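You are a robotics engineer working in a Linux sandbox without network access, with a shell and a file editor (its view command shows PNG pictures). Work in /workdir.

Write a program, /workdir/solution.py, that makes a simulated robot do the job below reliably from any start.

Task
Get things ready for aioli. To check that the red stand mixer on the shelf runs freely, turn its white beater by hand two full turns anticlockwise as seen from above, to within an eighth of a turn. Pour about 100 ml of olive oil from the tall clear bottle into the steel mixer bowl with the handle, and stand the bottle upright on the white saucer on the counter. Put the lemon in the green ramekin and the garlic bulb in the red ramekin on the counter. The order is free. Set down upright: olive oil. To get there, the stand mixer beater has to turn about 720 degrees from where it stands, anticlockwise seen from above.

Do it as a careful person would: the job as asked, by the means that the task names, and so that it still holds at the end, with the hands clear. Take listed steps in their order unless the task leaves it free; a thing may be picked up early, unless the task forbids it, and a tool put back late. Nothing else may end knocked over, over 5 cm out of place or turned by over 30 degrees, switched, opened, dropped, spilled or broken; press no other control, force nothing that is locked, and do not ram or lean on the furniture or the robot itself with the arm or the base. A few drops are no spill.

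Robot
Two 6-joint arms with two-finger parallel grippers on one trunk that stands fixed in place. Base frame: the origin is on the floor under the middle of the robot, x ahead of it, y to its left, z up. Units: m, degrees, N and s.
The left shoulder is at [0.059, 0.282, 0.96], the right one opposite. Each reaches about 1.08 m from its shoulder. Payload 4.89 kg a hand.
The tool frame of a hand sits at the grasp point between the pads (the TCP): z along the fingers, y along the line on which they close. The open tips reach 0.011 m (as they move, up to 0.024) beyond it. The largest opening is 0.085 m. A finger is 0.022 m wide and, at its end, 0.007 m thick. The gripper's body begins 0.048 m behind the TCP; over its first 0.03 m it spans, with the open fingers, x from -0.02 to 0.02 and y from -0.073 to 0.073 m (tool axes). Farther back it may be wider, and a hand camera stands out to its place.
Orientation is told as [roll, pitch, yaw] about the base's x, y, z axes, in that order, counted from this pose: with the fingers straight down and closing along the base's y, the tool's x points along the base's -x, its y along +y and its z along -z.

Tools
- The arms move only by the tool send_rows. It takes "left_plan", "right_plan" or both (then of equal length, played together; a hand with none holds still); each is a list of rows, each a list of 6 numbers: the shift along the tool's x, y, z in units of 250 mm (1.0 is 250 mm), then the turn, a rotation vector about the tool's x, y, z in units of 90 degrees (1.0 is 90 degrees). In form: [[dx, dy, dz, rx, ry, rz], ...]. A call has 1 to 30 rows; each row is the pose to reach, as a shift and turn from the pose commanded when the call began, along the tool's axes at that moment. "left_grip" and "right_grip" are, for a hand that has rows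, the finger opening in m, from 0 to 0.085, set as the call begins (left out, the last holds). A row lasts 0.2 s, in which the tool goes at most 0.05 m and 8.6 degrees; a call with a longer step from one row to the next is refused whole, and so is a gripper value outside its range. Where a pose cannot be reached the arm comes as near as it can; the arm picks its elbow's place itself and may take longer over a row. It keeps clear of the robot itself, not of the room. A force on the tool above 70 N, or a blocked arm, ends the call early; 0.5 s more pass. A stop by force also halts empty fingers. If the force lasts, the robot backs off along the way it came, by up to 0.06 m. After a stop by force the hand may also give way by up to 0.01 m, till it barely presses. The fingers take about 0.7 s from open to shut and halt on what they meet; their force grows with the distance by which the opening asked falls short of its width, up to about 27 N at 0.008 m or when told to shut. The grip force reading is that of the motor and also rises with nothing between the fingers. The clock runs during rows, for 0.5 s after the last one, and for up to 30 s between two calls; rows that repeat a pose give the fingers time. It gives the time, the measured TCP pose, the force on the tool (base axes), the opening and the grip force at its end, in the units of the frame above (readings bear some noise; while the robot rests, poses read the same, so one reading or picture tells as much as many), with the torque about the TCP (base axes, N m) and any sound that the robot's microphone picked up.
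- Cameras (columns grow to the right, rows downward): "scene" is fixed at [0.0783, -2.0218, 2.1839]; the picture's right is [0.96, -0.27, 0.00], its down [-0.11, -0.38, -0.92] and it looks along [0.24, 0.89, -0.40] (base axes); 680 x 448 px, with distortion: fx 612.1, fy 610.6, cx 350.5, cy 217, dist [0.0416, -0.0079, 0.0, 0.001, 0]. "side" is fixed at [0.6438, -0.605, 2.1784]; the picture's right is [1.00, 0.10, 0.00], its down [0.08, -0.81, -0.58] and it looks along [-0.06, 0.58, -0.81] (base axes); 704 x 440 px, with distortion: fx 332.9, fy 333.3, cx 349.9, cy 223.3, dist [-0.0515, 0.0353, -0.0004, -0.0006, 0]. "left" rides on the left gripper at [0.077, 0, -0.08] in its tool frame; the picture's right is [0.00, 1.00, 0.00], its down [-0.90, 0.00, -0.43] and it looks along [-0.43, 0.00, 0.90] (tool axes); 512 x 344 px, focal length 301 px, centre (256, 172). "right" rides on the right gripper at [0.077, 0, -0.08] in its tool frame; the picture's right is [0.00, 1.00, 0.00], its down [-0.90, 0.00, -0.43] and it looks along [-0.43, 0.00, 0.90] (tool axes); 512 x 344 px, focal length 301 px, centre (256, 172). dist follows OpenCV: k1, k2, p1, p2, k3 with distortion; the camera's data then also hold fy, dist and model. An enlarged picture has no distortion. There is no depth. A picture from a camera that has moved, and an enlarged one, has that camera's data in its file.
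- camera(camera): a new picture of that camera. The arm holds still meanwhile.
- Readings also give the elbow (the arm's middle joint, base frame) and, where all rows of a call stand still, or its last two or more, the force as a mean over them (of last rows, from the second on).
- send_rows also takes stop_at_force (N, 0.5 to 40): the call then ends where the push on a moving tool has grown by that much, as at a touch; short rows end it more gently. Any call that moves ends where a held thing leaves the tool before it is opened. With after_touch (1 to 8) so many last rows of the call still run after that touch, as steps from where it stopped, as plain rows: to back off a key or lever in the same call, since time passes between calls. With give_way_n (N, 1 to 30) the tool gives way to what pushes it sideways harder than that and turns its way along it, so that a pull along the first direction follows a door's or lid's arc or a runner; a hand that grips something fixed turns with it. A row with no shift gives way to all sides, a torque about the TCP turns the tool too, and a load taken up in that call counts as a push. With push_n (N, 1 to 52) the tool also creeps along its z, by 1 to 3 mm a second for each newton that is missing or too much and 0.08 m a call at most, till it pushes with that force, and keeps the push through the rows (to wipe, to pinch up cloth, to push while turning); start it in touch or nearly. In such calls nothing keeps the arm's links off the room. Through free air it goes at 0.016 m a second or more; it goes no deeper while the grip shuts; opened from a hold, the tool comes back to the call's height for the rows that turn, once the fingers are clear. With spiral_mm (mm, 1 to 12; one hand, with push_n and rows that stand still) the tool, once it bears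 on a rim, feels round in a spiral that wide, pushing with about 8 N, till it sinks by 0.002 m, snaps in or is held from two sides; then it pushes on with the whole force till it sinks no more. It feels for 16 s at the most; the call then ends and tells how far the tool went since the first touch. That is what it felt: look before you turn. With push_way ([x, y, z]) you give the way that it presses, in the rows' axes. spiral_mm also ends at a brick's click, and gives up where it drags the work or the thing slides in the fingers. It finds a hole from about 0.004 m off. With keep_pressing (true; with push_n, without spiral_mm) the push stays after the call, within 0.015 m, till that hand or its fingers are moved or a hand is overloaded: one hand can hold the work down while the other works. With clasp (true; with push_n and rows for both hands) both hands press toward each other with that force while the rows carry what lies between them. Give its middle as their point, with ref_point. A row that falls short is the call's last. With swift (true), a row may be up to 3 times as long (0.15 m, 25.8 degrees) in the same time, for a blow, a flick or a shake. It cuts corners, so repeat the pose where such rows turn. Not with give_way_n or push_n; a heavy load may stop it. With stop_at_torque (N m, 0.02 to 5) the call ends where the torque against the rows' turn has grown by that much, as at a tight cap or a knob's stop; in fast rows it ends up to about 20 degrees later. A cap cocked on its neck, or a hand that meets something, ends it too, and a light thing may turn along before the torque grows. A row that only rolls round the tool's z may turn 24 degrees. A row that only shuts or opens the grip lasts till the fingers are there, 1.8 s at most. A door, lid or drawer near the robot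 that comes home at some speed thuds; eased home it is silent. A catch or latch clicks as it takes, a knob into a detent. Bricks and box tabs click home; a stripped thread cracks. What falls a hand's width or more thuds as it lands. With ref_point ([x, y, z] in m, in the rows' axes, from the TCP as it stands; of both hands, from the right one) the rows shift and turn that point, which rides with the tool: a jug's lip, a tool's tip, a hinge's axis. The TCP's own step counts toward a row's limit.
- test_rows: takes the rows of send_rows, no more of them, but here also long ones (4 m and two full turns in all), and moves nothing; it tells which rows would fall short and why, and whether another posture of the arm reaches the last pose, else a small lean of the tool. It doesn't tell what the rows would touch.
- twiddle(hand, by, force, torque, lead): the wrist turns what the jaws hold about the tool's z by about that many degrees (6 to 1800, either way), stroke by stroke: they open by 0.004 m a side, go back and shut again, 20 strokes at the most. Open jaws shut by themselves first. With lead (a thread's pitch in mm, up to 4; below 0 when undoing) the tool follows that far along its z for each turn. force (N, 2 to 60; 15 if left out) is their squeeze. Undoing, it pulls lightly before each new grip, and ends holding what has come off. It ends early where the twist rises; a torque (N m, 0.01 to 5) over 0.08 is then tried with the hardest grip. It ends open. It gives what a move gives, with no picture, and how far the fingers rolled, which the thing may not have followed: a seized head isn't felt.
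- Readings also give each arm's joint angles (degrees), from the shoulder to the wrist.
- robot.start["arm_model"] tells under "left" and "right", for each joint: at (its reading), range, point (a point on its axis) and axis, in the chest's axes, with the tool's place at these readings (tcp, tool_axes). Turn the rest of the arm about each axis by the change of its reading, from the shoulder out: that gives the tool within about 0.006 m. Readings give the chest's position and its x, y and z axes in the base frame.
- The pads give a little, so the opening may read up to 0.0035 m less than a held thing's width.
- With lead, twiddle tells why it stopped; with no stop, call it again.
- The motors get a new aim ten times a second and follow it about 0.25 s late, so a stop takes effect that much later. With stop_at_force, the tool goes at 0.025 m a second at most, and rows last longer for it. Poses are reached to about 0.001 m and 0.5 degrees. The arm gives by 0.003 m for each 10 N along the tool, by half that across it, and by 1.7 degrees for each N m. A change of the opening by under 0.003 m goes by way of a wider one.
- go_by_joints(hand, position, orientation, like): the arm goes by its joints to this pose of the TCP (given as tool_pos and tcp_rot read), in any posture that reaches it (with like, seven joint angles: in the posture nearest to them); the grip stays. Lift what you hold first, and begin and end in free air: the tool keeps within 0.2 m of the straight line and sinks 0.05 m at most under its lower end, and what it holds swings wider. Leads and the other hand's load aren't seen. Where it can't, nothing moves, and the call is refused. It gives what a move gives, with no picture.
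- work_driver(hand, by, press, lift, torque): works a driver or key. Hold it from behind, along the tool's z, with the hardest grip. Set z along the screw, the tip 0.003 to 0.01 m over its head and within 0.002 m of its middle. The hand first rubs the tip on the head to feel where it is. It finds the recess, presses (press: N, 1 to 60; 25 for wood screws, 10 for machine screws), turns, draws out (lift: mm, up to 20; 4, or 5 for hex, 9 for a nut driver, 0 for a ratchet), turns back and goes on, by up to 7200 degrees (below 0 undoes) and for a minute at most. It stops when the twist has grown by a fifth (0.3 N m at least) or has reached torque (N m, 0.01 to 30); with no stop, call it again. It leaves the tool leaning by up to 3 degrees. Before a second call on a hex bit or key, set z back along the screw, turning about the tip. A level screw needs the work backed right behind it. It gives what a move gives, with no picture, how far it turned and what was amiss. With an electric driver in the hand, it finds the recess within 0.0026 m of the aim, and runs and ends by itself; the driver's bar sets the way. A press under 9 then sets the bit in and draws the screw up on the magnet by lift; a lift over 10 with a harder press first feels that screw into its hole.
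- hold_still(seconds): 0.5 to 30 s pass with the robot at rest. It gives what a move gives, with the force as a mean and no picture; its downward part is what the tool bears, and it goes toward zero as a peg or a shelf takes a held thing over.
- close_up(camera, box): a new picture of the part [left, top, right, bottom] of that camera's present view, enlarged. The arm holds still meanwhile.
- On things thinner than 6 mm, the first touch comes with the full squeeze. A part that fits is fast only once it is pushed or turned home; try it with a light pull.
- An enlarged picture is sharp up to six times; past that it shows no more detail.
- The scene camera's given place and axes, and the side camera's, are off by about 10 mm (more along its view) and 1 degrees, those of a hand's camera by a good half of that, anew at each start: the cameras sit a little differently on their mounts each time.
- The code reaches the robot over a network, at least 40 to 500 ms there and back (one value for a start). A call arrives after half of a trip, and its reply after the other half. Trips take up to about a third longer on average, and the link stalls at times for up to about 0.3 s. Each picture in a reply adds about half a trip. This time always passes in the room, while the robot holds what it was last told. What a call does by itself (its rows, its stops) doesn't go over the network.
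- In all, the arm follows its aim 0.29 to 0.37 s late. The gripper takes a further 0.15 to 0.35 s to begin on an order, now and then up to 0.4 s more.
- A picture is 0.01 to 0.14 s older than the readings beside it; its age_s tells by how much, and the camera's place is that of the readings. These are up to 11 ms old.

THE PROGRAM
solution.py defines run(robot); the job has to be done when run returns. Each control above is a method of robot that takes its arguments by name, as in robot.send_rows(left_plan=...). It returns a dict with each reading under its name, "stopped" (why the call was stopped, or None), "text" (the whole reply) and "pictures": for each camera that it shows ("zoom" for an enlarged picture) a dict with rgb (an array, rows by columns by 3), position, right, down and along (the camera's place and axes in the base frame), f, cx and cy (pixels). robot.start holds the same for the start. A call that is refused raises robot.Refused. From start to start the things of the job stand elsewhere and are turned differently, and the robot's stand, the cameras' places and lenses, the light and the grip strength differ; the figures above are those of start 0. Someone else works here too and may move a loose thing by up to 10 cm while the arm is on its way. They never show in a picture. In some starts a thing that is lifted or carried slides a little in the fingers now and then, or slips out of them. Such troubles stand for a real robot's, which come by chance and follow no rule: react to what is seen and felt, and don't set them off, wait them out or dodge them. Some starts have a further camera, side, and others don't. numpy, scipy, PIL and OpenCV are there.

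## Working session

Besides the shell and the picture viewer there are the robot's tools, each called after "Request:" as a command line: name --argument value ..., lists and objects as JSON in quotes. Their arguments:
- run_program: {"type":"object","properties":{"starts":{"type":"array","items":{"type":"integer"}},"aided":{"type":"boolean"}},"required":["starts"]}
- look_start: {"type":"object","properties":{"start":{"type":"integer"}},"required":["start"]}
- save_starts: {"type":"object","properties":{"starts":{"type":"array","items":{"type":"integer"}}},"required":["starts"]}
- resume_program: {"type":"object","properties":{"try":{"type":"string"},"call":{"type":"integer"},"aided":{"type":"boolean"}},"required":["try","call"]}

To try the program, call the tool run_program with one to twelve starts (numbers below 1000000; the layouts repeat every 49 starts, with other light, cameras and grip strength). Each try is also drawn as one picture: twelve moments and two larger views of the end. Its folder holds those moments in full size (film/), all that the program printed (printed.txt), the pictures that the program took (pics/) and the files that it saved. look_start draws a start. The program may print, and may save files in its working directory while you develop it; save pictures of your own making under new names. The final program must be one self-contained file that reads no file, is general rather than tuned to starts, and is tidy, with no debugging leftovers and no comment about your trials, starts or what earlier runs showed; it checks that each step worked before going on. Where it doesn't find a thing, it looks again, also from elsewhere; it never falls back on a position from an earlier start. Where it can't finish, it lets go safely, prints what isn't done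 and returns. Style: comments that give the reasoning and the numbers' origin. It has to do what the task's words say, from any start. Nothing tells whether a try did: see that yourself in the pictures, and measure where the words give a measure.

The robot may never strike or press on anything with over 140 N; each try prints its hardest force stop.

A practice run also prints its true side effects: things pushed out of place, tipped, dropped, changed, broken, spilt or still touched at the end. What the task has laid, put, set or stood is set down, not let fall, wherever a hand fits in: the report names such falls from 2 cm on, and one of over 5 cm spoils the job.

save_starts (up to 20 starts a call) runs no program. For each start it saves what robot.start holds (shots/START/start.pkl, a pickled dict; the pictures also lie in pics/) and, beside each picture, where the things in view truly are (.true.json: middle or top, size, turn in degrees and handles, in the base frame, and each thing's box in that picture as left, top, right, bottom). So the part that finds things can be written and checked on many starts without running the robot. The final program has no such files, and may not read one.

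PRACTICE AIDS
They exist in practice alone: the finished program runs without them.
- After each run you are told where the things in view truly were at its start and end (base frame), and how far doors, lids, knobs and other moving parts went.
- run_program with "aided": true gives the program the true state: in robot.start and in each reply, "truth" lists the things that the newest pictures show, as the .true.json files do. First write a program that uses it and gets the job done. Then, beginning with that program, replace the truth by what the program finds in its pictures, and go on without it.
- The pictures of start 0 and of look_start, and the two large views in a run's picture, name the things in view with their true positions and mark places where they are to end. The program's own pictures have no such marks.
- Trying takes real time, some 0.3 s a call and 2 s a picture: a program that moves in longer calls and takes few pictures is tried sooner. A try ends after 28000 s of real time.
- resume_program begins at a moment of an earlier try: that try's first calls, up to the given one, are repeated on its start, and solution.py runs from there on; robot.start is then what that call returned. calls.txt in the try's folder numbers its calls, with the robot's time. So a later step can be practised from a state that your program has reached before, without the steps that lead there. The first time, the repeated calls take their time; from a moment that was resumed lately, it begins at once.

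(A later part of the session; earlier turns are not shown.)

Request:
run_program --starts '[176,115,142,128,129,130,131,132,134,135,136,137]'

```text
start 176: the program ran to its end; ended at 559 s after 158 calls; force stops 0; side effects: none; picture: runs/020_start176/film.png
truly, at the start (base frame, m): stand mixer beater middle [0.85, 0.32, 1.526], turned to 0.0 degrees (shut 0.0, open 180.0); olive oil bottle middle [0.47, 0.31, 1.022], turned 70.0 degrees; mixer bowl middle [0.68, 0.481, 0.945], turned 82.0 degrees; saucer middle [0.533, 0.001, 0.882], turned -83.0 degrees; lemon middle [0.551, -0.291, 0.898], turned -107.0 degrees; ramekin middle [0.886, 0.05, 0.896], turned 141.0 degrees; garlic bulb middle [0.473, 0.198, 0.896], turned 65.0 degrees; ramekin middle [0.898, 0.181, 0.896], turned -177.0 degrees; drinking water tap spout middle [0.76, 0.185, 1.039], turned to 0.0 degrees (shut 0.0, open 60.0); drinking water tap lever middle [0.804, 0.125, 0.939], turned to 0.0 degrees (shut 0.0, open 40.0); mixer plug middle [0.831, 0.526, 1.416], turned 90.0 degrees
truly, at the end (base frame, m): stand mixer beater middle [0.85, 0.32, 1.526], turned to 725.3 degrees (shut 0.0, open 180.0); olive oil bottle middle [0.533, -0.003, 1.036], turned 30.0 degrees; mixer bowl middle [0.68, 0.481, 0.945], turned 82.0 degrees; saucer middle [0.533, 0.001, 0.882], turned -83.0 degrees; lemon middle [0.892, 0.047, 0.915], turned -159.0 degrees; ramekin middle [0.886, 0.05, 0.896], turned 140.0 degrees; garlic bulb middle [0.907, 0.174, 0.904], turned 154.0 degrees; ramekin middle [0.898, 0.181, 0.896], turned -177.0 degrees
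truly, parts that move: stand mixer beater turns from 0 (shut) to 180 (open) degrees: 0 at the start, 0 to 725.3 on the way, 725.3 at the end; drinking water tap spout turns from 0 (shut) to 60 (open) degrees: 0 at the start, 0 to 0 on the way, 0 at the end; drinking water tap lever turns from 0 (shut) to 40 (open) degrees: 0 at the start, 0 to 0 on the way, 0 at the end; mixer tap spout turns from 0 (shut) to 60 (open) degrees: 0 at the start, 0 to 0 on the way, 0 at the end; stand mixer head turns from 0 (shut) to 50 (open) degrees: -0 at the start, -0 to -0 on the way, -0 at the end; stand mixer speed dial turns from 0 (shut) to 120 (open) degrees: 0 at the start, 0 to 0 on the way, 0 at the end; corner cupboard drawer slides from 0 (shut) to 470 (open) mm: 0 at the start, 0 to 0 on the way, 0 at the end
Done: the beater has turned 724 degrees
Done: the lemon is in the green ramekin
Done: the garlic is in the red ramekin
Done: 102 ml of oil are in the bowl, and the bottle stands on the saucer

start 115: the program ran to its end; ended at 562 s after 153 calls; force stops 0; side effects: none; picture: runs/020_start115/film.png
truly, at the start (base frame, m): stand mixer beater middle [0.8, 0.32, 1.526], turned to 0.0 degrees (shut 0.0, open 180.0); olive oil bottle middle [0.426, 0.34, 1.022], turned 149.0 degrees; mixer bowl middle [0.643, 0.472, 0.945], turned 95.0 degrees; saucer middle [0.527, -0.045, 0.882], turned 178.0 degrees; lemon middle [0.469, -0.296, 0.898], turned -157.0 degrees; ramekin middle [0.707, -0.05, 0.896], turned -31.0 degrees; garlic bulb middle [0.523, 0.183, 0.896], turned -149.0 degrees; ramekin middle [0.898, 0.024, 0.896], turned -58.0 degrees; drinking water tap spout middle [0.71, 0.185, 1.039], turned to 0.0 degrees (shut 0.0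, open 60.0); drinking water tap lever middle [0.754, 0.125, 0.939], turned to 0.0 degrees (shut 0.0, open 40.0); mixer plug middle [0.781, 0.526, 1.416], turned 90.0 degrees; dinner plate middle [0.89, -0.2, 1.409], turned -90.0 degrees; paper towel roll middle [0.85, 0.437, 1.019], turned -90.0 degrees; dinner plate middle [0.89, -0.201, 1.423], turned -90.0 degrees; dinner plate middle [0.89, -0.199, 1.438], turned -90.0 degrees; dinner plate middle [0.89, -0.2, 1.452], turned -90.0 degrees
truly, at the end (base frame, m): stand mixer beater middle [0.8, 0.32, 1.526], turned to 732.2 degrees (shut 0.0, open 180.0); olive oil bottle middle [0.521, -0.042, 1.036], turned 25.0 degrees; mixer bowl middle [0.643, 0.472, 0.945], turned 95.0 degrees; saucer middle [0.527, -0.045, 0.882], turned 178.0 degrees; lemon middle [0.711, -0.049, 0.915], turned -142.0 degrees; ramekin middle [0.707, -0.05, 0.896], turned -31.0 degrees; garlic bulb middle [0.908, 0.028, 0.904], turned 99.0 degrees; ramekin middle [0.898, 0.024, 0.896], turned -58.0 degrees
truly, parts that move: stand mixer beater turns from 0 (shut) to 180 (open) degrees: 0 at the start, 0 to 732.2 on the way, 732.2 at the end; drinking water tap spout turns from 0 (shut) to 60 (open) degrees: 0 at the start, 0 to 0 on the way, 0 at the end; drinking water tap lever turns from 0 (shut) to 40 (open) degrees: 0 at the start, 0 to 0 on the way, 0 at the end; stand mixer head turns from 0 (shut) to 50 (open) degrees: -0 at the start, -0 to -0 on the way, -0 at the end; stand mixer speed dial turns from 0 (shut) to 120 (open) degrees: 0 at the start, 0 to 0 on the way, 0 at the end; corner cupboard drawer slides from 0 (shut) to 470 (open) mm: 0 at the start, 0 to 0 on the way, 0 at the end; mixer tap spout turns from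 0 (shut) to 60 (open) degrees: 0 at the start, 0 to 0 on the way, 0 at the end
Done: the beater has turned 729 degrees
Done: the lemon is in the green ramekin
Done: the garlic is in the red ramekin
Done: 109 ml of oil are in the bowl, and the bottle stands on the saucer

start 142: the program ran to its end; ended at 562 s after 159 calls; force stops 0; side effects: none; picture: runs/020_start142/film.png
truly, at the start (base frame, m): stand mixer beater middle [0.85, 0.32, 1.526], turned to 0.0 degrees (shut 0.0, open 180.0); olive oil bottle middle [0.492, 0.25, 1.022], turned -122.0 degrees; mixer bowl middle [0.649, 0.481, 0.945], turned -157.0 degrees; saucer middle [0.506, -0.054, 0.882], turned -99.0 degrees; lemon middle [0.483, -0.35, 0.898], turned 38.0 degrees; ramekin middle [0.812, 0.001, 0.896], turned -98.0 degrees; garlic bulb middle [0.551, 0.122, 0.896], turned 138.0 degrees; ramekin middle [0.997, -0.241, 0.896], turned 3.0 degrees; drinking water tap spout middle [0.76, 0.185, 1.039], turned to 0.0 degrees (shut 0.0, open 60.0); drinking water tap lever middle [0.804, 0.125, 0.939], turned to 0.0 degrees (shut 0.0, open 40.0); mixer plug middle [0.831, 0.526, 1.416], turned 90.0 degrees
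truly, at the end (base frame, m): stand mixer beater middle [0.85, 0.32, 1.526], turned to 718.4 degrees (shut 0.0, open 180.0); olive oil bottle middle [0.5, -0.051, 1.036], turned -177.0 degrees; mixer bowl middle [0.649, 0.481, 0.945], turned -157.0 degrees; saucer middle [0.506, -0.054, 0.882], turned -99.0 degrees; lemon middle [0.814, 0.005, 0.917], turned 65.0 degrees; ramekin middle [0.812, 0.001, 0.896], turned -98.0 degrees; garlic bulb middle [1.007, -0.239, 0.904], turned 40.0 degrees; ramekin middle [0.997, -0.241, 0.896], turned 3.0 degrees
truly, parts that move: stand mixer beater turns from 0 (shut) to 180 (open) degrees: 0 at the start, 0 to 718.4 on the way, 718.4 at the end; drinking water tap spout turns from 0 (shut) to 60 (open) degrees: 0 at the start, 0 to 0 on the way, 0 at the end; drinking water tap lever turns from 0 (shut) to 40 (open) degrees: 0 at the start, 0 to 0 on the way, 0 at the end; mixer tap spout turns from 0 (shut) to 60 (open) degrees: 0 at the start, 0 to 0 on the way, 0 at the end; stand mixer head turns from 0 (shut) to 50 (open) degrees: -0 at the start, -0 to -0 on the way, -0 at the end; stand mixer speed dial turns from 0 (shut) to 120 (open) degrees: 0 at the start, 0 to 0 on the way, 0 at the end; corner cupboard drawer slides from 0 (shut) to 470 (open) mm: 0 at the start, 0 to 0 on the way, 0 at the end; tap lever turns from 0 (shut) to 40 (open) degrees: 0 at the start, 0 to 0 on the way, 0 at the end
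Done: the beater has turned 718 degrees
Done: the lemon is in the green ramekin
Done: the garlic is in the red ramekin
Done: 106 ml of oil are in the bowl, and the bottle stands on the saucer

start 128: the program ran to its end; ended at 554 s after 159 calls; force stops 0; side effects: none; picture: runs/020_start128/film.png
truly, at the start (base frame, m): stand mixer beater middle [0.75, 0.27, 1.526], turned to 0.0 degrees (shut 0.0, open 180.0); olive oil bottle middle [0.439, 0.275, 1.022], turned 68.0 degrees; mixer bowl middle [0.539, 0.435, 0.945], turned 179.0 degrees; saucer middle [0.42, -0.106, 0.882], turned 106.0 degrees; lemon middle [0.387, -0.348, 0.898], turned -122.0 degrees; ramekin middle [0.651, -0.058, 0.896], turned -79.0 degrees; garlic bulb middle [0.359, 0.073, 0.896], turned -16.0 degrees; ramekin middle [0.867, 0.125, 0.896], turned -162.0 degrees; drinking water tap spout middle [0.66, 0.135, 1.039], turned to 0.0 degrees (shut 0.0, open 60.0); mixer plug middle [0.731, 0.476, 1.416], turned 90.0 degrees; paper towel roll middle [0.8, 0.387, 1.019], turned -90.0 degrees; dinner plate middle [0.84, -0.25, 1.409], turned -90.0 degrees; dinner plate middle [0.84, -0.251, 1.423], turned -90.0 degrees; dinner plate middle [0.84, -0.249, 1.438], turned -90.0 degrees; dinner plate middle [0.84, -0.25, 1.452], turned -90.0 degrees; dinner plate middle [0.84, -0.251, 1.466], turned -90.0 degrees
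truly, at the end (base frame, m): stand mixer beater middle [0.75, 0.27, 1.526], turned to 722.6 degrees (shut 0.0, open 180.0); olive oil bottle middle [0.422, -0.111, 1.036], turned 10.0 degrees; mixer bowl middle [0.539, 0.435, 0.945], turned 179.0 degrees; saucer middle [0.42, -0.106, 0.882], turned 106.0 degrees; lemon middle [0.654, -0.056, 0.914], turned -125.0 degrees; ramekin middle [0.651, -0.058, 0.896], turned -79.0 degrees; garlic bulb middle [0.876, 0.129, 0.904], turned 48.0 degrees; ramekin middle [0.867, 0.125, 0.896], turned -162.0 degrees; drinking water tap spout middle [0.66, 0.135, 1.039], turned to 0.0 degrees (shut 0.0, open 60.0)
truly, parts that move: stand mixer beater turns from 0 (shut) to 180 (open) degrees: 0 at the start, 0 to 722.6 on the way, 722.6 at the end; drinking water tap spout turns from 0 (shut) to 60 (open) degrees: 0 at the start, 0 to 0 on the way, 0 at the end; drinking water tap lever turns from 0 (shut) to 40 (open) degrees: 0 at the start, 0 to 0 on the way, 0 at the end; mixer tap spout turns from 0 (shut) to 60 (open) degrees: 0 at the start, 0 to 0 on the way, 0 at the end; stand mixer head turns from 0 (shut) to 50 (open) degrees: -0 at the start, -0 to -0 on the way, -0 at the end; stand mixer speed dial turns from 0 (shut) to 120 (open) degrees: 0 at the start, 0 to 0 on the way, 0 at the end; corner cupboard drawer slides from 0 (shut) to 470 (open) mm: 0 at the start, 0 to 0 on the way, 0 at the end
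Done: the beater has turned 722 degrees
Done: the lemon is in the green ramekin
Done: the garlic is in the red ramekin
Done: 102 ml of oil are in the bowl, and the bottle stands on the saucer

start 129: the program ran to its end; ended at 499 s after 154 calls; force stops 0; side effects: none; picture: runs/020_start129/film.png
truly, at the start (base frame, m): stand mixer beater middle [0.8, 0.27, 1.526], turned to 0.0 degrees (shut 0.0, open 180.0); olive oil bottle middle [0.452, 0.192, 1.022], turned 121.0 degrees; mixer bowl middle [0.51, 0.445, 0.945], turned 63.0 degrees; saucer middle [0.564, -0.114, 0.882], turned 170.0 degrees; lemon middle [0.425, -0.398, 0.898], turned -17.0 degrees; ramekin middle [0.761, -0.11, 0.896], turned 159.0 degrees; garlic bulb middle [0.44, 0.079, 0.896], turned 116.0 degrees; ramekin middle [0.929, -0.115, 0.896], turned -87.0 degrees; drinking water tap spout middle [0.71, 0.135, 1.039], turned to 0.0 degrees (shut 0.0, open 60.0); mixer plug middle [0.781, 0.476, 1.416], turned 90.0 degrees; paper towel roll middle [0.85, 0.387, 1.019], turned -90.0 degrees; dinner plate middle [0.89, -0.25, 1.409], turned -90.0 degrees; dinner plate middle [0.89, -0.251, 1.423], turned -90.0 degrees; drinking water tap lever middle [0.754, 0.075, 0.939], turned to 0.0 degrees (shut 0.0, open 40.0); dinner plate middle [0.89, -0.249, 1.438], turned -90.0 degrees; dinner plate middle [0.89, -0.25, 1.452], turned -90.0 degrees
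truly, at the end (base frame, m): stand mixer beater middle [0.8, 0.27, 1.526], turned to 722.9 degrees (shut 0.0, open 180.0); olive oil bottle middle [0.567, -0.115, 1.036], turned 90.0 degrees; mixer bowl middle [0.51, 0.445, 0.945], turned 63.0 degrees; saucer middle [0.564, -0.114, 0.882], turned 170.0 degrees; lemon middle [0.763, -0.105, 0.917], turned 66.0 degrees; ramekin middle [0.761, -0.11, 0.896], turned 159.0 degrees; garlic bulb middle [0.93, -0.111, 0.904], turned 0.0 degrees; ramekin middle [0.929, -0.115, 0.896], turned -87.0 degrees
truly, parts that move: stand mixer beater turns from 0 (shut) to 180 (open) degrees: 0 at the start, 0 to 722.9 on the way, 722.9 at the end; drinking water tap spout turns from 0 (shut) to 60 (open) degrees: 0 at the start, 0 to 0 on the way, 0 at the end; drinking water tap lever turns from 0 (shut) to 40 (open) degrees: 0 at the start, 0 to 0 on the way, 0 at the end; stand mixer head turns from 0 (shut) to 50 (open) degrees: -0 at the start, -0 to -0 on the way, -0 at the end; stand mixer speed dial turns from 0 (shut) to 120 (open) degrees: 0 at the start, 0 to 0 on the way, 0 at the end; mixer tap spout turns from 0 (shut) to 60 (open) degrees: 0 at the start, 0 to 0 on the way, 0 at the end; corner cupboard drawer slides from 0 (shut) to 470 (open) mm: 0 at the start, 0 to 0 on the way, 0 at the end
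Done: the beater has turned 723 degrees
Done: the lemon is in the green ramekin
Done: the garlic is in the red ramekin
Done: 105 ml of oil are in the bowl, and the bottle stands on the saucer

start 130: the program ran to its end; ended at 543 s after 158 calls; force stops 0; side effects: none; picture: runs/020_start130/film.png
truly, at the start (base frame, m): stand mixer beater middle [0.8, 0.27, 1.526], turned to 0.0 degrees (shut 0.0, open 180.0); olive oil bottle middle [0.487, 0.179, 1.022], turned -151.0 degrees; mixer bowl middle [0.591, 0.42, 0.945], turned 90.0 degrees; saucer middle [0.468, -0.085, 0.882], turned -177.0 degrees; lemon middle [0.45, -0.332, 0.898], turned 137.0 degrees; ramekin middle [0.876, -0.141, 0.896], turned -108.0 degrees; garlic bulb middle [0.441, 0.271, 0.896], turned -101.0 degrees; ramekin middle [0.847, 0.047, 0.896], turned 50.0 degrees; drinking water tap spout middle [0.71, 0.135, 1.039], turned to 0.0 degrees (shut 0.0, open 60.0); mixer plug middle [0.781, 0.476, 1.416], turned 90.0 degrees; paper towel roll middle [0.85, 0.387, 1.019], turned -90.0 degrees; dinner plate middle [0.89, -0.25, 1.409], turned -90.0 degrees; dinner plate middle [0.89, -0.251, 1.423], turned -90.0 degrees; drinking water tap lever middle [0.754, 0.075, 0.939], turned to 0.0 degrees (shut 0.0, open 40.0); dinner plate middle [0.89, -0.249, 1.438], turned -90.0 degrees; dinner plate middle [0.89, -0.25, 1.452], turned -90.0 degrees
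truly, at the end (base frame, m): stand mixer beater middle [0.8, 0.27, 1.526], turned to 727.4 degrees (shut 0.0, open 180.0); olive oil bottle middle [0.469, -0.079, 1.036], turned -161.0 degrees; mixer bowl middle [0.591, 0.42, 0.945], turned 90.0 degrees; saucer middle [0.468, -0.085, 0.882], turned -177.0 degrees; lemon middle [0.882, -0.148, 0.914], turned -175.0 degrees; ramekin middle [0.876, -0.141, 0.896], turned -108.0 degrees; garlic bulb middle [0.84, 0.043, 0.904], turned -91.0 degrees; ramekin middle [0.847, 0.047, 0.896], turned 51.0 degrees
truly, parts that move: stand mixer beater turns from 0 (shut) to 180 (open) degrees: 0 at the start, 0 to 727.4 on the way, 727.4 at the end; drinking water tap spout turns from 0 (shut) to 60 (open) degrees: 0 at the start, 0 to 0 on the way, 0 at the end; drinking water tap lever turns from 0 (shut) to 40 (open) degrees: 0 at the start, 0 to 0 on the way, 0 at the end; stand mixer head turns from 0 (shut) to 50 (open) degrees: -0 at the start, -0 to -0 on the way, -0 at the end; stand mixer speed dial turns from 0 (shut) to 120 (open) degrees: 0 at the start, 0 to 0 on the way, 0 at the end; mixer tap spout turns from 0 (shut) to 60 (open) degrees: 0 at the start, 0 to 0 on the way, 0 at the end; tap lever turns from 0 (shut) to 40 (open) degrees: 0 at the start, 0 to 0 on the way, 0 at the end; corner cupboard drawer slides from 0 (shut) to 470 (open) mm: 0 at the start, 0 to 0 on the way, 0 at the end
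Done: the beater has turned 725 degrees
Done: the lemon is in the green ramekin
Done: the garlic is in the red ramekin
Done: 100 ml of oil are in the bowl, and the bottle stands on the saucer

start 131: the program ran to its end; ended at 607 s after 161 calls; force stops 0; side effects: none; picture: runs/020_start131/film.png
truly, at the start (base frame, m): stand mixer beater middle [0.8, 0.27, 1.526], turned to 0.0 degrees (shut 0.0, open 180.0); olive oil bottle middle [0.447, 0.195, 1.022], turned 120.0 degrees; mixer bowl middle [0.546, 0.388, 0.945], turned 4.0 degrees; saucer middle [0.489, -0.084, 0.882], turned 65.0 degrees; lemon middle [0.479, -0.319, 0.898], turned -95.0 degrees; ramekin middle [0.703, -0.047, 0.896], turned -133.0 degrees; garlic bulb middle [0.519, 0.097, 0.896], turned -69.0 degrees; ramekin middle [1.002, -0.087, 0.896], turned 28.0 degrees; drinking water tap spout middle [0.71, 0.135, 1.039], turned to 0.0 degrees (shut 0.0, open 60.0); mixer plug middle [0.781, 0.476, 1.416], turned 90.0 degrees; paper towel roll middle [0.85, 0.387, 1.019], turned -90.0 degrees; dinner plate middle [0.89, -0.25, 1.409], turned -90.0 degrees; dinner plate middle [0.89, -0.251, 1.423], turned -90.0 degrees; drinking water tap lever middle [0.754, 0.075, 0.939], turned to 0.0 degrees (shut 0.0, open 40.0); dinner plate middle [0.89, -0.249, 1.438], turned -90.0 degrees; dinner plate middle [0.89, -0.25, 1.452], turned -90.0 degrees
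truly, at the end (base frame, m): stand mixer beater middle [0.8, 0.27, 1.526], turned to 726.7 degrees (shut 0.0, open 180.0); olive oil bottle middle [0.486, -0.079, 1.036], turned 76.0 degrees; mixer bowl middle [0.546, 0.388, 0.945], turned 4.0 degrees; saucer middle [0.489, -0.084, 0.882], turned 65.0 degrees; lemon middle [0.703, -0.051, 0.914], turned 102.0 degrees; ramekin middle [0.703, -0.047, 0.896], turned -133.0 degrees; garlic bulb middle [1.009, -0.083, 0.91], turned 60.0 degrees; ramekin middle [1.002, -0.087, 0.896], turned 28.0 degrees
truly, parts that move: stand mixer beater turns from 0 (shut) to 180 (open) degrees: 0 at the start, 0 to 726.7 on the way, 726.7 at the end; drinking water tap spout turns from 0 (shut) to 60 (open) degrees: 0 at the start, 0 to 0 on the way, 0 at the end; drinking water tap lever turns from 0 (shut) to 40 (open) degrees: 0 at the start, 0 to 0 on the way, 0 at the end; stand mixer head turns from 0 (shut) to 50 (open) degrees: -0 at the start, -0 to -0 on the way, -0 at the end; stand mixer speed dial turns from 0 (shut) to 120 (open) degrees: 0 at the start, 0 to 0 on the way, 0 at the end; corner cupboard drawer slides from 0 (shut) to 470 (open) mm: 0 at the start, 0 to 0 on the way, 0 at the end; mixer tap spout turns from 0 (shut) to 60 (open) degrees: 0 at the start, 0 to 0 on the way, 0 at the end; tap lever turns from 0 (shut) to 40 (open) degrees: 0 at the start, 0 to 0 on the way, 0 at the end
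Done: the beater has turned 726 degrees
Done: the lemon is in the green ramekin
Done: the garlic is in the red ramekin
Done: 102 ml of oil are in the bowl, and the bottle stands on the saucer

start 132: the program ran to its end; ended at 530 s after 152 calls; force stops 0; side effects: none; picture: runs/020_start132/film.png
truly, at the start (base frame, m): stand mixer beater middle [0.85, 0.32, 1.526], turned to 0.0 degrees (shut 0.0, open 180.0); olive oil bottle middle [0.498, 0.268, 1.022], turned -9.0 degrees; mixer bowl middle [0.633, 0.474, 0.945], turned 168.0 degrees; saucer middle [0.498, -0.01, 0.882], turned 91.0 degrees; lemon middle [0.535, -0.251, 0.898], turned -23.0 degrees; ramekin middle [0.726, -0.015, 0.896], turned 161.0 degrees; garlic bulb middle [0.469, 0.171, 0.896], turned 146.0 degrees; ramekin middle [1.031, -0.105, 0.896], turned 79.0 degrees; drinking water tap spout middle [0.76, 0.185, 1.039], turned to 0.0 degrees (shut 0.0, open 60.0); drinking water tap lever middle [0.804, 0.125, 0.939], turned to 0.0 degrees (shut 0.0, open 40.0); mixer plug middle [0.831, 0.526, 1.416], turned 90.0 degrees
truly, at the end (base frame, m): stand mixer beater middle [0.85, 0.32, 1.526], turned to 725.1 degrees (shut 0.0, open 180.0); olive oil bottle middle [0.494, -0.009, 1.036], turned -31.0 degrees; mixer bowl middle [0.633, 0.474, 0.945], turned 168.0 degrees; saucer middle [0.498, -0.01, 0.882], turned 91.0 degrees; lemon middle [0.73, -0.014, 0.91], turned 92.0 degrees; ramekin middle [0.726, -0.015, 0.896], turned 161.0 degrees; garlic bulb middle [1.037, -0.103, 0.904], turned 47.0 degrees; ramekin middle [1.031, -0.105, 0.896], turned 79.0 degrees
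truly, parts that move: stand mixer beater turns from 0 (shut) to 180 (open) degrees: 0 at the start, 0 to 725.1 on the way, 725.1 at the end; drinking water tap spout turns from 0 (shut) to 60 (open) degrees: 0 at the start, 0 to 0 on the way, 0 at the end; drinking water tap lever turns from 0 (shut) to 40 (open) degrees: 0 at the start, 0 to 0 on the way, 0 at the end; mixer tap spout turns from 0 (shut) to 60 (open) degrees: 0 at the start, 0 to 0 on the way, 0 at the end; stand mixer head turns from 0 (shut) to 50 (open) degrees: -0 at the start, -0 to -0 on the way, -0 at the end; stand mixer speed dial turns from 0 (shut) to 120 (open) degrees: 0 at the start, 0 to 0 on the way, 0 at the end; corner cupboard drawer slides from 0 (shut) to 470 (open) mm: 0 at the start, 0 to 0 on the way, 0 at the end; tap lever turns from 0 (shut) to 40 (open) degrees: 0 at the start, 0 to 0 on the way, 0 at the end
Done: the beater has turned 725 degrees
Done: the lemon is in the green ramekin
Done: the garlic is in the red ramekin
Done: 103 ml of oil are in the bowl, and the bottle stands on the saucer

start 134: the program ran to its end; ended at 582 s after 156 calls; force stops 0; side effects: none; picture: runs/020_start134/film.png
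truly, at the start (base frame, m): stand mixer beater middle [0.75, 0.27, 1.526], turned to 0.0 degrees (shut 0.0, open 180.0); olive oil bottle middle [0.424, 0.176, 1.022], turned -102.0 degrees; mixer bowl middle [0.49, 0.392, 0.945], turned -13.0 degrees; saucer middle [0.492, -0.099, 0.882], turned 71.0 degrees; lemon middle [0.439, -0.456, 0.898], turned -52.0 degrees; ramekin middle [0.723, -0.115, 0.896], turned 71.0 degrees; garlic bulb middle [0.459, 0.083, 0.896], turned 65.0 degrees; ramekin middle [0.868, -0.097, 0.896], turned -76.0 degrees; drinking water tap spout middle [0.66, 0.135, 1.039], turned to 0.0 degrees (shut 0.0, open 60.0); mixer plug middle [0.731, 0.476, 1.416], turned 90.0 degrees; paper towel roll middle [0.8, 0.387, 1.019], turned -90.0 degrees; dinner plate middle [0.84, -0.25, 1.409], turned -90.0 degrees; dinner plate middle [0.84, -0.251, 1.423], turned -90.0 degrees; dinner plate middle [0.84, -0.249, 1.438], turned -90.0 degrees; dinner plate middle [0.84, -0.25, 1.452], turned -90.0 degrees; dinner plate middle [0.84, -0.251, 1.466], turned -90.0 degrees
truly, at the end (base frame, m): stand mixer beater middle [0.75, 0.27, 1.526], turned to 722.1 degrees (shut 0.0, open 180.0); olive oil bottle middle [0.491, -0.101, 1.036], turned -124.0 degrees; mixer bowl middle [0.49, 0.392, 0.945], turned -13.0 degrees; saucer middle [0.492, -0.099, 0.882], turned 71.0 degrees; lemon middle [0.725, -0.111, 0.917], turned 90.0 degrees; ramekin middle [0.723, -0.115, 0.896], turned 71.0 degrees; garlic bulb middle [0.87, -0.095, 0.904], turned -10.0 degrees; ramekin middle [0.868, -0.097, 0.896], turned -76.0 degrees; drinking water tap spout middle [0.66, 0.135, 1.039], turned to 0.0 degrees (shut 0.0, open 60.0)
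truly, parts that move: stand mixer beater turns from 0 (shut) to 180 (open) degrees: 0 at the start, 0 to 722.1 on the way, 722.1 at the end; drinking water tap spout turns from 0 (shut) to 60 (open) degrees: 0 at the start, 0 to 0 on the way, 0 at the end; drinking water tap lever turns from 0 (shut) to 40 (open) degrees: 0 at the start, 0 to 0 on the way, 0 at the end; mixer tap spout turns from 0 (shut) to 60 (open) degrees: 0 at the start, 0 to 0 on the way, 0 at the end; stand mixer head turns from 0 (shut) to 50 (open) degrees: -0 at the start, -0 to -0 on the way, -0 at the end; stand mixer speed dial turns from 0 (shut) to 120 (open) degrees: 0 at the start, 0 to 0 on the way, 0 at the end; corner cupboard drawer slides from 0 (shut) to 470 (open) mm: 0 at the start, 0 to 0 on the way, 0 at the end
Done: the beater has turned 723 degrees
Done: the lemon is in the green ramekin
Done: the garlic is in the red ramekin
Done: 106 ml of oil are in the bowl, and the bottle stands on the saucer

start 135: the program ran to its end; ended at 691 s after 188 calls; force stops 0; side effects: none; picture: runs/020_start135/film.png
truly, at the start (base frame, m): stand mixer beater middle [0.8, 0.27, 1.526], turned to 0.0 degrees (shut 0.0, open 180.0); olive oil bottle middle [0.457, 0.191, 1.022], turned 11.0 degrees; mixer bowl middle [0.618, 0.423, 0.945], turned -79.0 degrees; saucer middle [0.492, -0.057, 0.882], turned -101.0 degrees; lemon middle [0.421, -0.361, 0.898], turned -82.0 degrees; ramekin middle [0.672, -0.034, 0.896], turned 18.0 degrees; garlic bulb middle [0.46, 0.09, 0.896], turned -90.0 degrees; ramekin middle [0.992, -0.158, 0.896], turned 75.0 degrees; drinking water tap spout middle [0.71, 0.135, 1.039], turned to 0.0 degrees (shut 0.0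, open 60.0); mixer plug middle [0.781, 0.476, 1.416], turned 90.0 degrees; paper towel roll middle [0.85, 0.387, 1.019], turned -90.0 degrees; dinner plate middle [0.89, -0.25, 1.409], turned -90.0 degrees; dinner plate middle [0.89, -0.251, 1.423], turned -90.0 degrees; drinking water tap lever middle [0.754, 0.075, 0.939], turned to 0.0 degrees (shut 0.0, open 40.0); dinner plate middle [0.89, -0.249, 1.438], turned -90.0 degrees; dinner plate middle [0.89, -0.25, 1.452], turned -90.0 degrees
truly, at the end (base frame, m): stand mixer beater middle [0.8, 0.27, 1.526], turned to 726.4 degrees (shut 0.0, open 180.0); olive oil bottle middle [0.49, -0.055, 1.036], turned -29.0 degrees; mixer bowl middle [0.618, 0.423, 0.945], turned -79.0 degrees; saucer middle [0.492, -0.057, 0.882], turned -101.0 degrees; lemon middle [0.674, -0.038, 0.914], turned 85.0 degrees; ramekin middle [0.672, -0.034, 0.896], turned 18.0 degrees; garlic bulb middle [0.997, -0.157, 0.904], turned 162.0 degrees; ramekin middle [0.992, -0.158, 0.896], turned 75.0 degrees
truly, parts that move: stand mixer beater turns from 0 (shut) to 180 (open) degrees: 0 at the start, 0 to 726.4 on the way, 726.4 at the end; drinking water tap spout turns from 0 (shut) to 60 (open) degrees: 0 at the start, 0 to 0 on the way, 0 at the end; drinking water tap lever turns from 0 (shut) to 40 (open) degrees: 0 at the start, 0 to 0 on the way, 0 at the end; mixer tap spout turns from 0 (shut) to 60 (open) degrees: 0 at the start, 0 to 0 on the way, 0 at the end; stand mixer head turns from 0 (shut) to 50 (open) degrees: -0 at the start, -0 to -0 on the way, -0 at the end; stand mixer speed dial turns from 0 (shut) to 120 (open) degrees: 0 at the start, 0 to 0 on the way, 0 at the end; corner cupboard drawer slides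 from 0 (shut) to 470 (open) mm: 0 at the start, 0 to 0 on the way, 0 at the end; tap lever turns from 0 (shut) to 40 (open) degrees: 0 at the start, 0 to 0 on the way, 0 at the end
Done: the beater has turned 726 degrees
Done: the lemon is in the green ramekin
Done: the garlic is in the red ramekin
Done: 104 ml of oil are in the bowl, and the bottle stands on the saucer

start 136: the program ran to its end; ended at 556 s after 156 calls; force stops 0; side effects: none; picture: runs/020_start136/film.png
truly, at the start (base frame, m): stand mixer beater middle [0.75, 0.32, 1.526], turned to 0.0 degrees (shut 0.0, open 180.0); olive oil bottle middle [0.393, 0.239, 1.022], turned -103.0 degrees; mixer bowl middle [0.433, 0.454, 0.945], turned 13.0 degrees; saucer middle [0.506, -0.051, 0.882], turned 91.0 degrees; lemon middle [0.4, -0.437, 0.898], turned -52.0 degrees; ramekin middle [0.765, 0.066, 0.896], turned -42.0 degrees; garlic bulb middle [0.39, 0.137, 0.896], turned 171.0 degrees; ramekin middle [0.81, -0.095, 0.896], turned -123.0 degrees; drinking water tap spout middle [0.66, 0.185, 1.039], turned to 0.0 degrees (shut 0.0, open 60.0); dinner plate middle [0.84, -0.2, 1.409], turned -90.0 degrees; drinking water tap lever middle [0.704, 0.125, 0.939], turned to 0.0 degrees (shut 0.0, open 40.0); mixer plug middle [0.731, 0.526, 1.416], turned 90.0 degrees; dinner plate middle [0.84, -0.201, 1.423], turned -90.0 degrees; paper towel roll middle [0.8, 0.437, 1.019], turned -90.0 degrees; dinner plate middle [0.84, -0.199, 1.438], turned -90.0 degrees; dinner plate middle [0.84, -0.2, 1.452], turned -90.0 degrees
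truly, at the end (base frame, m): stand mixer beater middle [0.75, 0.32, 1.526], turned to 725.3 degrees (shut 0.0, open 180.0); olive oil bottle middle [0.511, -0.052, 1.036], turned -131.0 degrees; mixer bowl middle [0.433, 0.454, 0.945], turned 13.0 degrees; saucer middle [0.506, -0.051, 0.882], turned 91.0 degrees; lemon middle [0.768, 0.07, 0.915], turned -96.0 degrees; ramekin middle [0.765, 0.066, 0.896], turned -42.0 degrees; garlic bulb middle [0.814, -0.096, 0.904], turned 147.0 degrees; ramekin middle [0.81, -0.095, 0.896], turned -123.0 degrees; drinking water tap spout middle [0.66, 0.185, 1.039], turned to 0.0 degrees (shut 0.0, open 60.0)
truly, parts that move: stand mixer beater turns from 0 (shut) to 180 (open) degrees: 0 at the start, 0 to 725.3 on the way, 725.3 at the end; drinking water tap spout turns from 0 (shut) to 60 (open) degrees: 0 at the start, 0 to 0 on the way, 0 at the end; drinking water tap lever turns from 0 (shut) to 40 (open) degrees: 0 at the start, 0 to 0 on the way, 0 at the end; mixer tap spout turns from 0 (shut) to 60 (open) degrees: 0 at the start, 0 to 0 on the way, 0 at the end; stand mixer head turns from 0 (shut) to 50 (open) degrees: -0 at the start, -0 to -0 on the way, -0 at the end; stand mixer speed dial turns from 0 (shut) to 120 (open) degrees: 0 at the start, 0 to 0 on the way, 0 at the end; corner cupboard drawer slides from 0 (shut) to 470 (open) mm: 0 at the start, 0 to 0 on the way, 0 at the end; tap lever turns from 0 (shut) to 40 (open) degrees: 0 at the start, 0 to 0 on the way, 0 at the end
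Done: the beater has turned 724 degrees
Done: the lemon is in the green ramekin
Done: the garlic is in the red ramekin
Done: 100 ml of oil are in the bowl, and the bottle stands on the saucer

start 137: the program ran to its end; ended at 537 s after 149 calls; force stops 0; side effects: none; picture: runs/020_start137/film.png
truly, at the start (base frame, m): stand mixer beater middle [0.8, 0.32, 1.526], turned to 0.0 degrees (shut 0.0, open 180.0); olive oil bottle middle [0.512, 0.142, 1.022], turned 7.0 degrees; mixer bowl middle [0.621, 0.47, 0.945], turned -73.0 degrees; saucer middle [0.51, -0.03, 0.882], turned -90.0 degrees; lemon middle [0.423, -0.177, 0.898], turned -9.0 degrees; ramekin middle [0.682, 0.02, 0.896], turned 112.0 degrees; garlic bulb middle [0.407, 0.134, 0.896], turned 87.0 degrees; ramekin middle [0.94, 0.08, 0.896], turned 179.0 degrees; drinking water tap spout middle [0.71, 0.185, 1.039], turned to 0.0 degrees (shut 0.0, open 60.0); drinking water tap lever middle [0.754, 0.125, 0.939], turned to 0.0 degrees (shut 0.0, open 40.0); mixer plug middle [0.781, 0.526, 1.416], turned 90.0 degrees; dinner plate middle [0.89, -0.2, 1.409], turned -90.0 degrees; paper towel roll middle [0.85, 0.437, 1.019], turned -90.0 degrees; dinner plate middle [0.89, -0.201, 1.423], turned -90.0 degrees; dinner plate middle [0.89, -0.199, 1.438], turned -90.0 degrees; dinner plate middle [0.89, -0.2, 1.452], turned -90.0 degrees
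truly, at the end (base frame, m): stand mixer beater middle [0.8, 0.32, 1.526], turned to 725.0 degrees (shut 0.0, open 180.0); olive oil bottle middle [0.504, -0.027, 1.036], turned -23.0 degrees; mixer bowl middle [0.621, 0.47, 0.945], turned -73.0 degrees; saucer middle [0.51, -0.03, 0.882], turned -90.0 degrees; lemon middle [0.681, 0.023, 0.912], turned 50.0 degrees; ramekin middle [0.682, 0.02, 0.896], turned 112.0 degrees; garlic bulb middle [0.946, 0.085, 0.91], turned 66.0 degrees; ramekin middle [0.94, 0.08, 0.896], turned 179.0 degrees
truly, parts that move: stand mixer beater turns from 0 (shut) to 180 (open) degrees: 0 at the start, 0 to 725 on the way, 725 at the end; drinking water tap spout turns from 0 (shut) to 60 (open) degrees: 0 at the start, 0 to 0 on the way, 0 at the end; drinking water tap lever turns from 0 (shut) to 40 (open) degrees: 0 at the start, 0 to 0 on the way, 0 at the end; stand mixer head turns from 0 (shut) to 50 (open) degrees: -0 at the start, -0 to -0 on the way, -0 at the end; stand mixer speed dial turns from 0 (shut) to 120 (open) degrees: 0 at the start, 0 to 0 on the way, 0 at the end; corner cupboard drawer slides from 0 (shut) to 470 (open) mm: 0 at the start, 0 to 0 on the way, 0 at the end
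Done: the beater has turned 724 degrees
Done: the lemon is in the green ramekin
Done: the garlic is in the red ramekin
Done: 95 ml of oil are in the bowl, and the bottle stands on the saucer
```

```bash
cd /workdir; cat /tmp/f0.txt /tmp/f1.txt | sort -n | tail -8; for d in runs/020_*; do echo "== $d"; grep -E "pitch seen|STUCK|stopped|SOUND|recognise|resync|release|take " $d/log.txt | cut -c1-170; done | head -220
```

```text
41 [] 0 30 [] ['l 6 135 -80', 'l 16 135 -80']
42 [] 0 25 [] ['r 23 80 -90', 'r 29 80 -90']
43 [] 0 25 [] ['r 25 55 90', 'r 26 55 90']
44 [] 0 20 [] ['l 1 -5 90', 'l 3 -5 90']
45 [] 0 35 ['x', 'ok', 'x', 'ok'] ['r 24 40 90', 'r 26 40 90']
46 [] 0 25 [] ['r 20 80 -90', 'r 25 80 -90']
47 [] 0 30 ['x', 'ok'] ['r 23 80 -90', 'r 27 80 -90']
48 [] 0 31 [] ['r 23 80 -90', 'r 26 80 -90']
== runs/020_start115
233s c71 p21 take ('right', 'lemon', True, 0.0562, 8.3)
249s c77 p22 release ('right', array([ 0.706, -0.051,  0.945]), array([ 0.274,  0.272, -0.923]))
287s c91 p26 take ('right', 'garlic', True, 0.0552, 12.0)
308s c98 p27 release ('right', array([0.897, 0.025, 0.945]), array([ 0.334,  0.191, -0.923]))
353s c115 p33 take ('left', 'bottle', True, 0.0671, 35.3)
512s c138 p36 pitch seen 18 held 22
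536s c144 p37 stopped stopped in row 4 (left hand): the force on the tool changed by as much as was asked; the commanded p
538s c145 p37 release ('left', array([ 0.521, -0.042,  0.968]), array([ 0.804, -0.458, -0.379]))
== runs/020_start128
216s c69 p21 stopped stopped in row 6 (right hand): the held thing left the tool; the commanded pose is now the measured 
219s c70 p21 take ('right', 'lemon', True, 0.0552, 11.9)
233s c76 p22 release ('right', array([ 0.65 , -0.06 ,  0.944]), array([ 0.266,  0.273, -0.925]))
269s c89 p26 stopped stopped in row 6 (right hand): the held thing left the tool; the commanded pose is now the measured 
271s c90 p26 take ('right', 'garlic', True, 0.0553, 22.2)
291s c97 p27 release ('right', array([0.865, 0.124, 0.945]), array([ 0.433,  0.252, -0.865]))
343s c116 p33 take ('left', 'bottle', True, 0.0657, 43.8)
507s c144 p36 pitch seen 30 held 29
530s c150 p37 stopped stopped in row 4 (left hand): the force on the tool changed by as much as was asked; the commanded p
533s c151 p37 release ('left', array([ 0.418, -0.108,  0.972]), array([ 0.716, -0.504, -0.483]))
== runs/020_start129
215s c73 p21 take ('right', 'lemon', True, 0.0556, 8.3)
231s c79 p22 release ('right', array([ 0.76 , -0.112,  0.944]), array([ 0.248,  0.436, -0.865]))
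260s c92 p26 take ('right', 'garlic', True, 0.0578, 8.8)
278s c99 p27 release ('right', array([ 0.928, -0.116,  0.944]), array([ 0.248,  0.069, -0.966]))
320s c117 p33 take ('right', 'bottle', True, 0.0675, 26.8)
459s c140 p36 pitch seen 23 held 22
476s c145 p37 stopped stopped in row 4 (right hand): the force on the tool changed by as much as was asked; the commanded 
479s c146 p37 release ('right', array([ 0.562, -0.115,  0.968]), array([ 0.928, -0.001, -0.373]))
== runs/020_start130
219s c73 p21 take ('right', 'lemon', True, 0.0548, 8.9)
234s c79 p22 release ('right', array([ 0.873, -0.142,  0.944]), array([ 0.435,  0.25 , -0.865]))
274s c94 p26 take ('left', 'garlic', True, 0.0545, 9.1)
303s c102 p27 release ('left', array([0.846, 0.047, 0.942]), array([ 0.126,  0.035, -0.991]))
348s c119 p33 take ('right', 'bottle', True, 0.0653, 32.1)
498s c143 p36 pitch seen 20 held 22
519s c149 p37 stopped stopped in row 4 (right hand): the force on the tool changed by as much as was asked; the commanded 
521s c150 p37 release ('right', array([ 0.467, -0.08 ,  0.969]), array([ 0.923,  0.082, -0.376]))
== runs/020_start131
263s c76 p22 stopped stopped in row 6 (left hand): the held thing left the tool; the commanded pose is now the measured o
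265s c77 p22 take ('left', 'lemon', True, 0.0556, 10.4)
288s c84 p23 release ('left', array([ 0.704, -0.045,  0.943]), array([ 0.101, -0.371, -0.923]))
335s c99 p27 take ('right', 'garlic', True, 0.0544, 13.6)
358s c106 p28 release ('right', array([ 0.999, -0.085,  0.947]), array([ 0.586,  0.158, -0.794]))
410s c125 p34 take ('left', 'bottle', True, 0.0666, 34.0)
561s c147 p37 pitch seen 20 held 22
579s c152 p38 stopped stopped in row 4 (left hand): the force on the tool changed by as much as was asked; the commanded p
582s c153 p38 release ('left', array([ 0.485, -0.078,  0.967]), array([ 0.761, -0.53 , -0.373]))
590s c155 p38 send ('resync', array([ 0.005, -0.002,  0.004]), np.float64(0.3))
== runs/020_start132
215s c70 p20 take ('right', 'lemon', True, 0.0551, 10.8)
231s c76 p21 release ('right', array([ 0.725, -0.017,  0.944]), array([ 0.193,  0.334, -0.923]))
268s c90 p25 take ('right', 'garlic', True, 0.0561, 17.7)
286s c97 p26 release ('right', array([ 1.027, -0.105,  0.944]), array([ 0.682,  0.178, -0.71 ]))
336s c115 p32 take ('left', 'bottle', True, 0.0673, 40.6)
488s c138 p35 pitch seen 23 held 22
507s c143 p36 stopped stopped in row 4 (left hand): the force on the tool changed by as much as was asked; the commanded p
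510s c144 p36 release ('left', array([ 0.492, -0.009,  0.97 ]), array([ 0.895, -0.241, -0.375]))
== runs/020_start134
245s c73 p21 take ('right', 'lemon', True, 0.0556, 7.8)
266s c80 p22 release ('right', array([ 0.722, -0.117,  0.943]), array([ 0.252,  0.43 , -0.867]))
302s c93 p26 take ('right', 'garlic', True, 0.0571, 8.8)
319s c99 p27 release ('right', array([ 0.868, -0.098,  0.943]), array([ 0.118,  0.066, -0.991]))
371s c117 p33 take ('right', 'bottle', True, 0.0672, 31.4)
529s c141 p36 pitch seen 20 held 22
553s c147 p37 stopped stopped in row 4 (right hand): the force on the tool changed by as much as was asked; the commanded 
556s c148 p37 release ('right', array([ 0.488, -0.101,  0.971]), array([ 0.928,  0.005, -0.373]))
== runs/020_start135
89s c20 p9 recognise ('garlic', False)
96s c22 p10 recognise ('garlic', False)
101s c24 p11 recognise ('garlic', False)
319s c98 p31 take ('left', 'lemon', True, 0.0554, 8.0)
341s c105 p32 release ('left', array([ 0.673, -0.034,  0.942]), array([-0.066, -0.25 , -0.966]))
390s c120 p36 take ('right', 'garlic', True, 0.0569, 7.3)
408s c126 p37 release ('right', array([ 0.991, -0.158,  0.945]), array([ 0.485,  0.129, -0.865]))
462s c145 p43 take ('left', 'bottle', True, 0.0677, 37.4)
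595s c165 p45 recognise ('bowl', False)
639s c173 p47 pitch seen 27 held 29
665s c179 p48 stopped stopped in row 4 (left hand): the force on the tool changed by as much as was asked; the commanded p
668s c180 p48 release ('left', array([ 0.489, -0.054,  0.969]), array([ 0.759, -0.434, -0.486]))
== runs/020_start136
236s c72 p22 stopped stopped in row 6 (left hand): the held thing left the tool; the commanded pose is now the measured o
238s c73 p22 take ('left', 'lemon', True, 0.0555, 9.2)
256s c79 p23 release ('left', array([0.766, 0.065, 0.943]), array([-0.   ,  0.127, -0.992]))
298s c94 p27 take ('right', 'garlic', True, 0.0545, 15.0)
314s c100 p28 release ('right', array([ 0.811, -0.096,  0.943]), array([ 0.007, -0.005, -1.   ]))
362s c118 p34 take ('right', 'bottle', True, 0.0662, 39.7)
511s c142 p37 pitch seen 24 held 22
530s c147 p38 stopped stopped in row 4 (right hand): the force on the tool changed by as much as was asked; the commanded 
532s c148 p38 release ('right', array([ 0.504, -0.051,  0.968]), array([ 0.925,  0.083, -0.37 ]))
== runs/020_start137
240s c73 p21 take ('right', 'lemon', True, 0.0552, 10.6)
257s c79 p22 release ('right', array([0.681, 0.018, 0.944]), array([ 0.272,  0.271, -0.923]))
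300s c94 p26 take ('right', 'garlic', True, 0.0544, 12.4)
323s c101 p27 release ('right', array([0.937, 0.079, 0.945]), array([ 0.528,  0.303, -0.793]))
383s c120 p33 take ('left', 'bottle', True, 0.0674, 21.5)
495s c135 p35 pitch seen 16 held 22
512s c140 p36 stopped stopped in row 4 (left hand): the force on the tool changed by as much as was asked; the commanded p
515s c141 p36 release ('left', array([ 0.506, -0.028,  0.969]), array([ 0.841, -0.391, -0.375]))
== runs/020_start142
232s c71 p21 take ('right', 'lemon', True, 0.0548, 11.0)
248s c77 p22 release ('right', array([ 0.811, -0.001,  0.943]), array([ 0.352,  0.355, -0.866]))
284s c91 p26 take ('right', 'garlic', True, 0.0553, 20.2)
302s c98 p27 release ('right', array([ 0.994, -0.24 ,  0.946]), array([ 0.487, -0.128, -0.864]))
344s c115 p33 take ('left', 'bottle', True, 0.0667, 41.5)
473s c135 p35 recognise ('bowl', False)
513s c144 p37 pitch seen 27 held 29
540s c150 p38 stopped stopped in row 4 (left hand): the force on the tool changed by as much as was asked; the commanded p
542s c151 p38 release ('left', array([ 0.501, -0.053,  0.97 ]), array([ 0.718, -0.499, -0.485]))
550s c153 p38 send ('resync', array([ 0.002, -0.004,  0.003]), np.float64(0.3))
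== runs/020_start176
240s c75 p21 take ('right', 'lemon', True, 0.055, 10.2)
255s c81 p22 release ('right', array([0.884, 0.048, 0.944]), array([ 0.353,  0.356, -0.865]))
297s c96 p26 take ('left', 'garlic', True, 0.0557, 18.3)
319s c103 p27 release ('left', array([0.897, 0.181, 0.943]), array([ 0.111, -0.066, -0.992]))
370s c120 p33 take ('left', 'bottle', True, 0.0651, 35.4)
521s c144 p36 pitch seen 9 held 22
536s c149 p37 stopped stopped in row 4 (left hand): the force on the tool changed by as much as was asked; the commanded p
539s c150 p37 release ('left', array([ 0.529, -0.001,  0.967]), array([ 0.945, -0.251, -0.211]))
```

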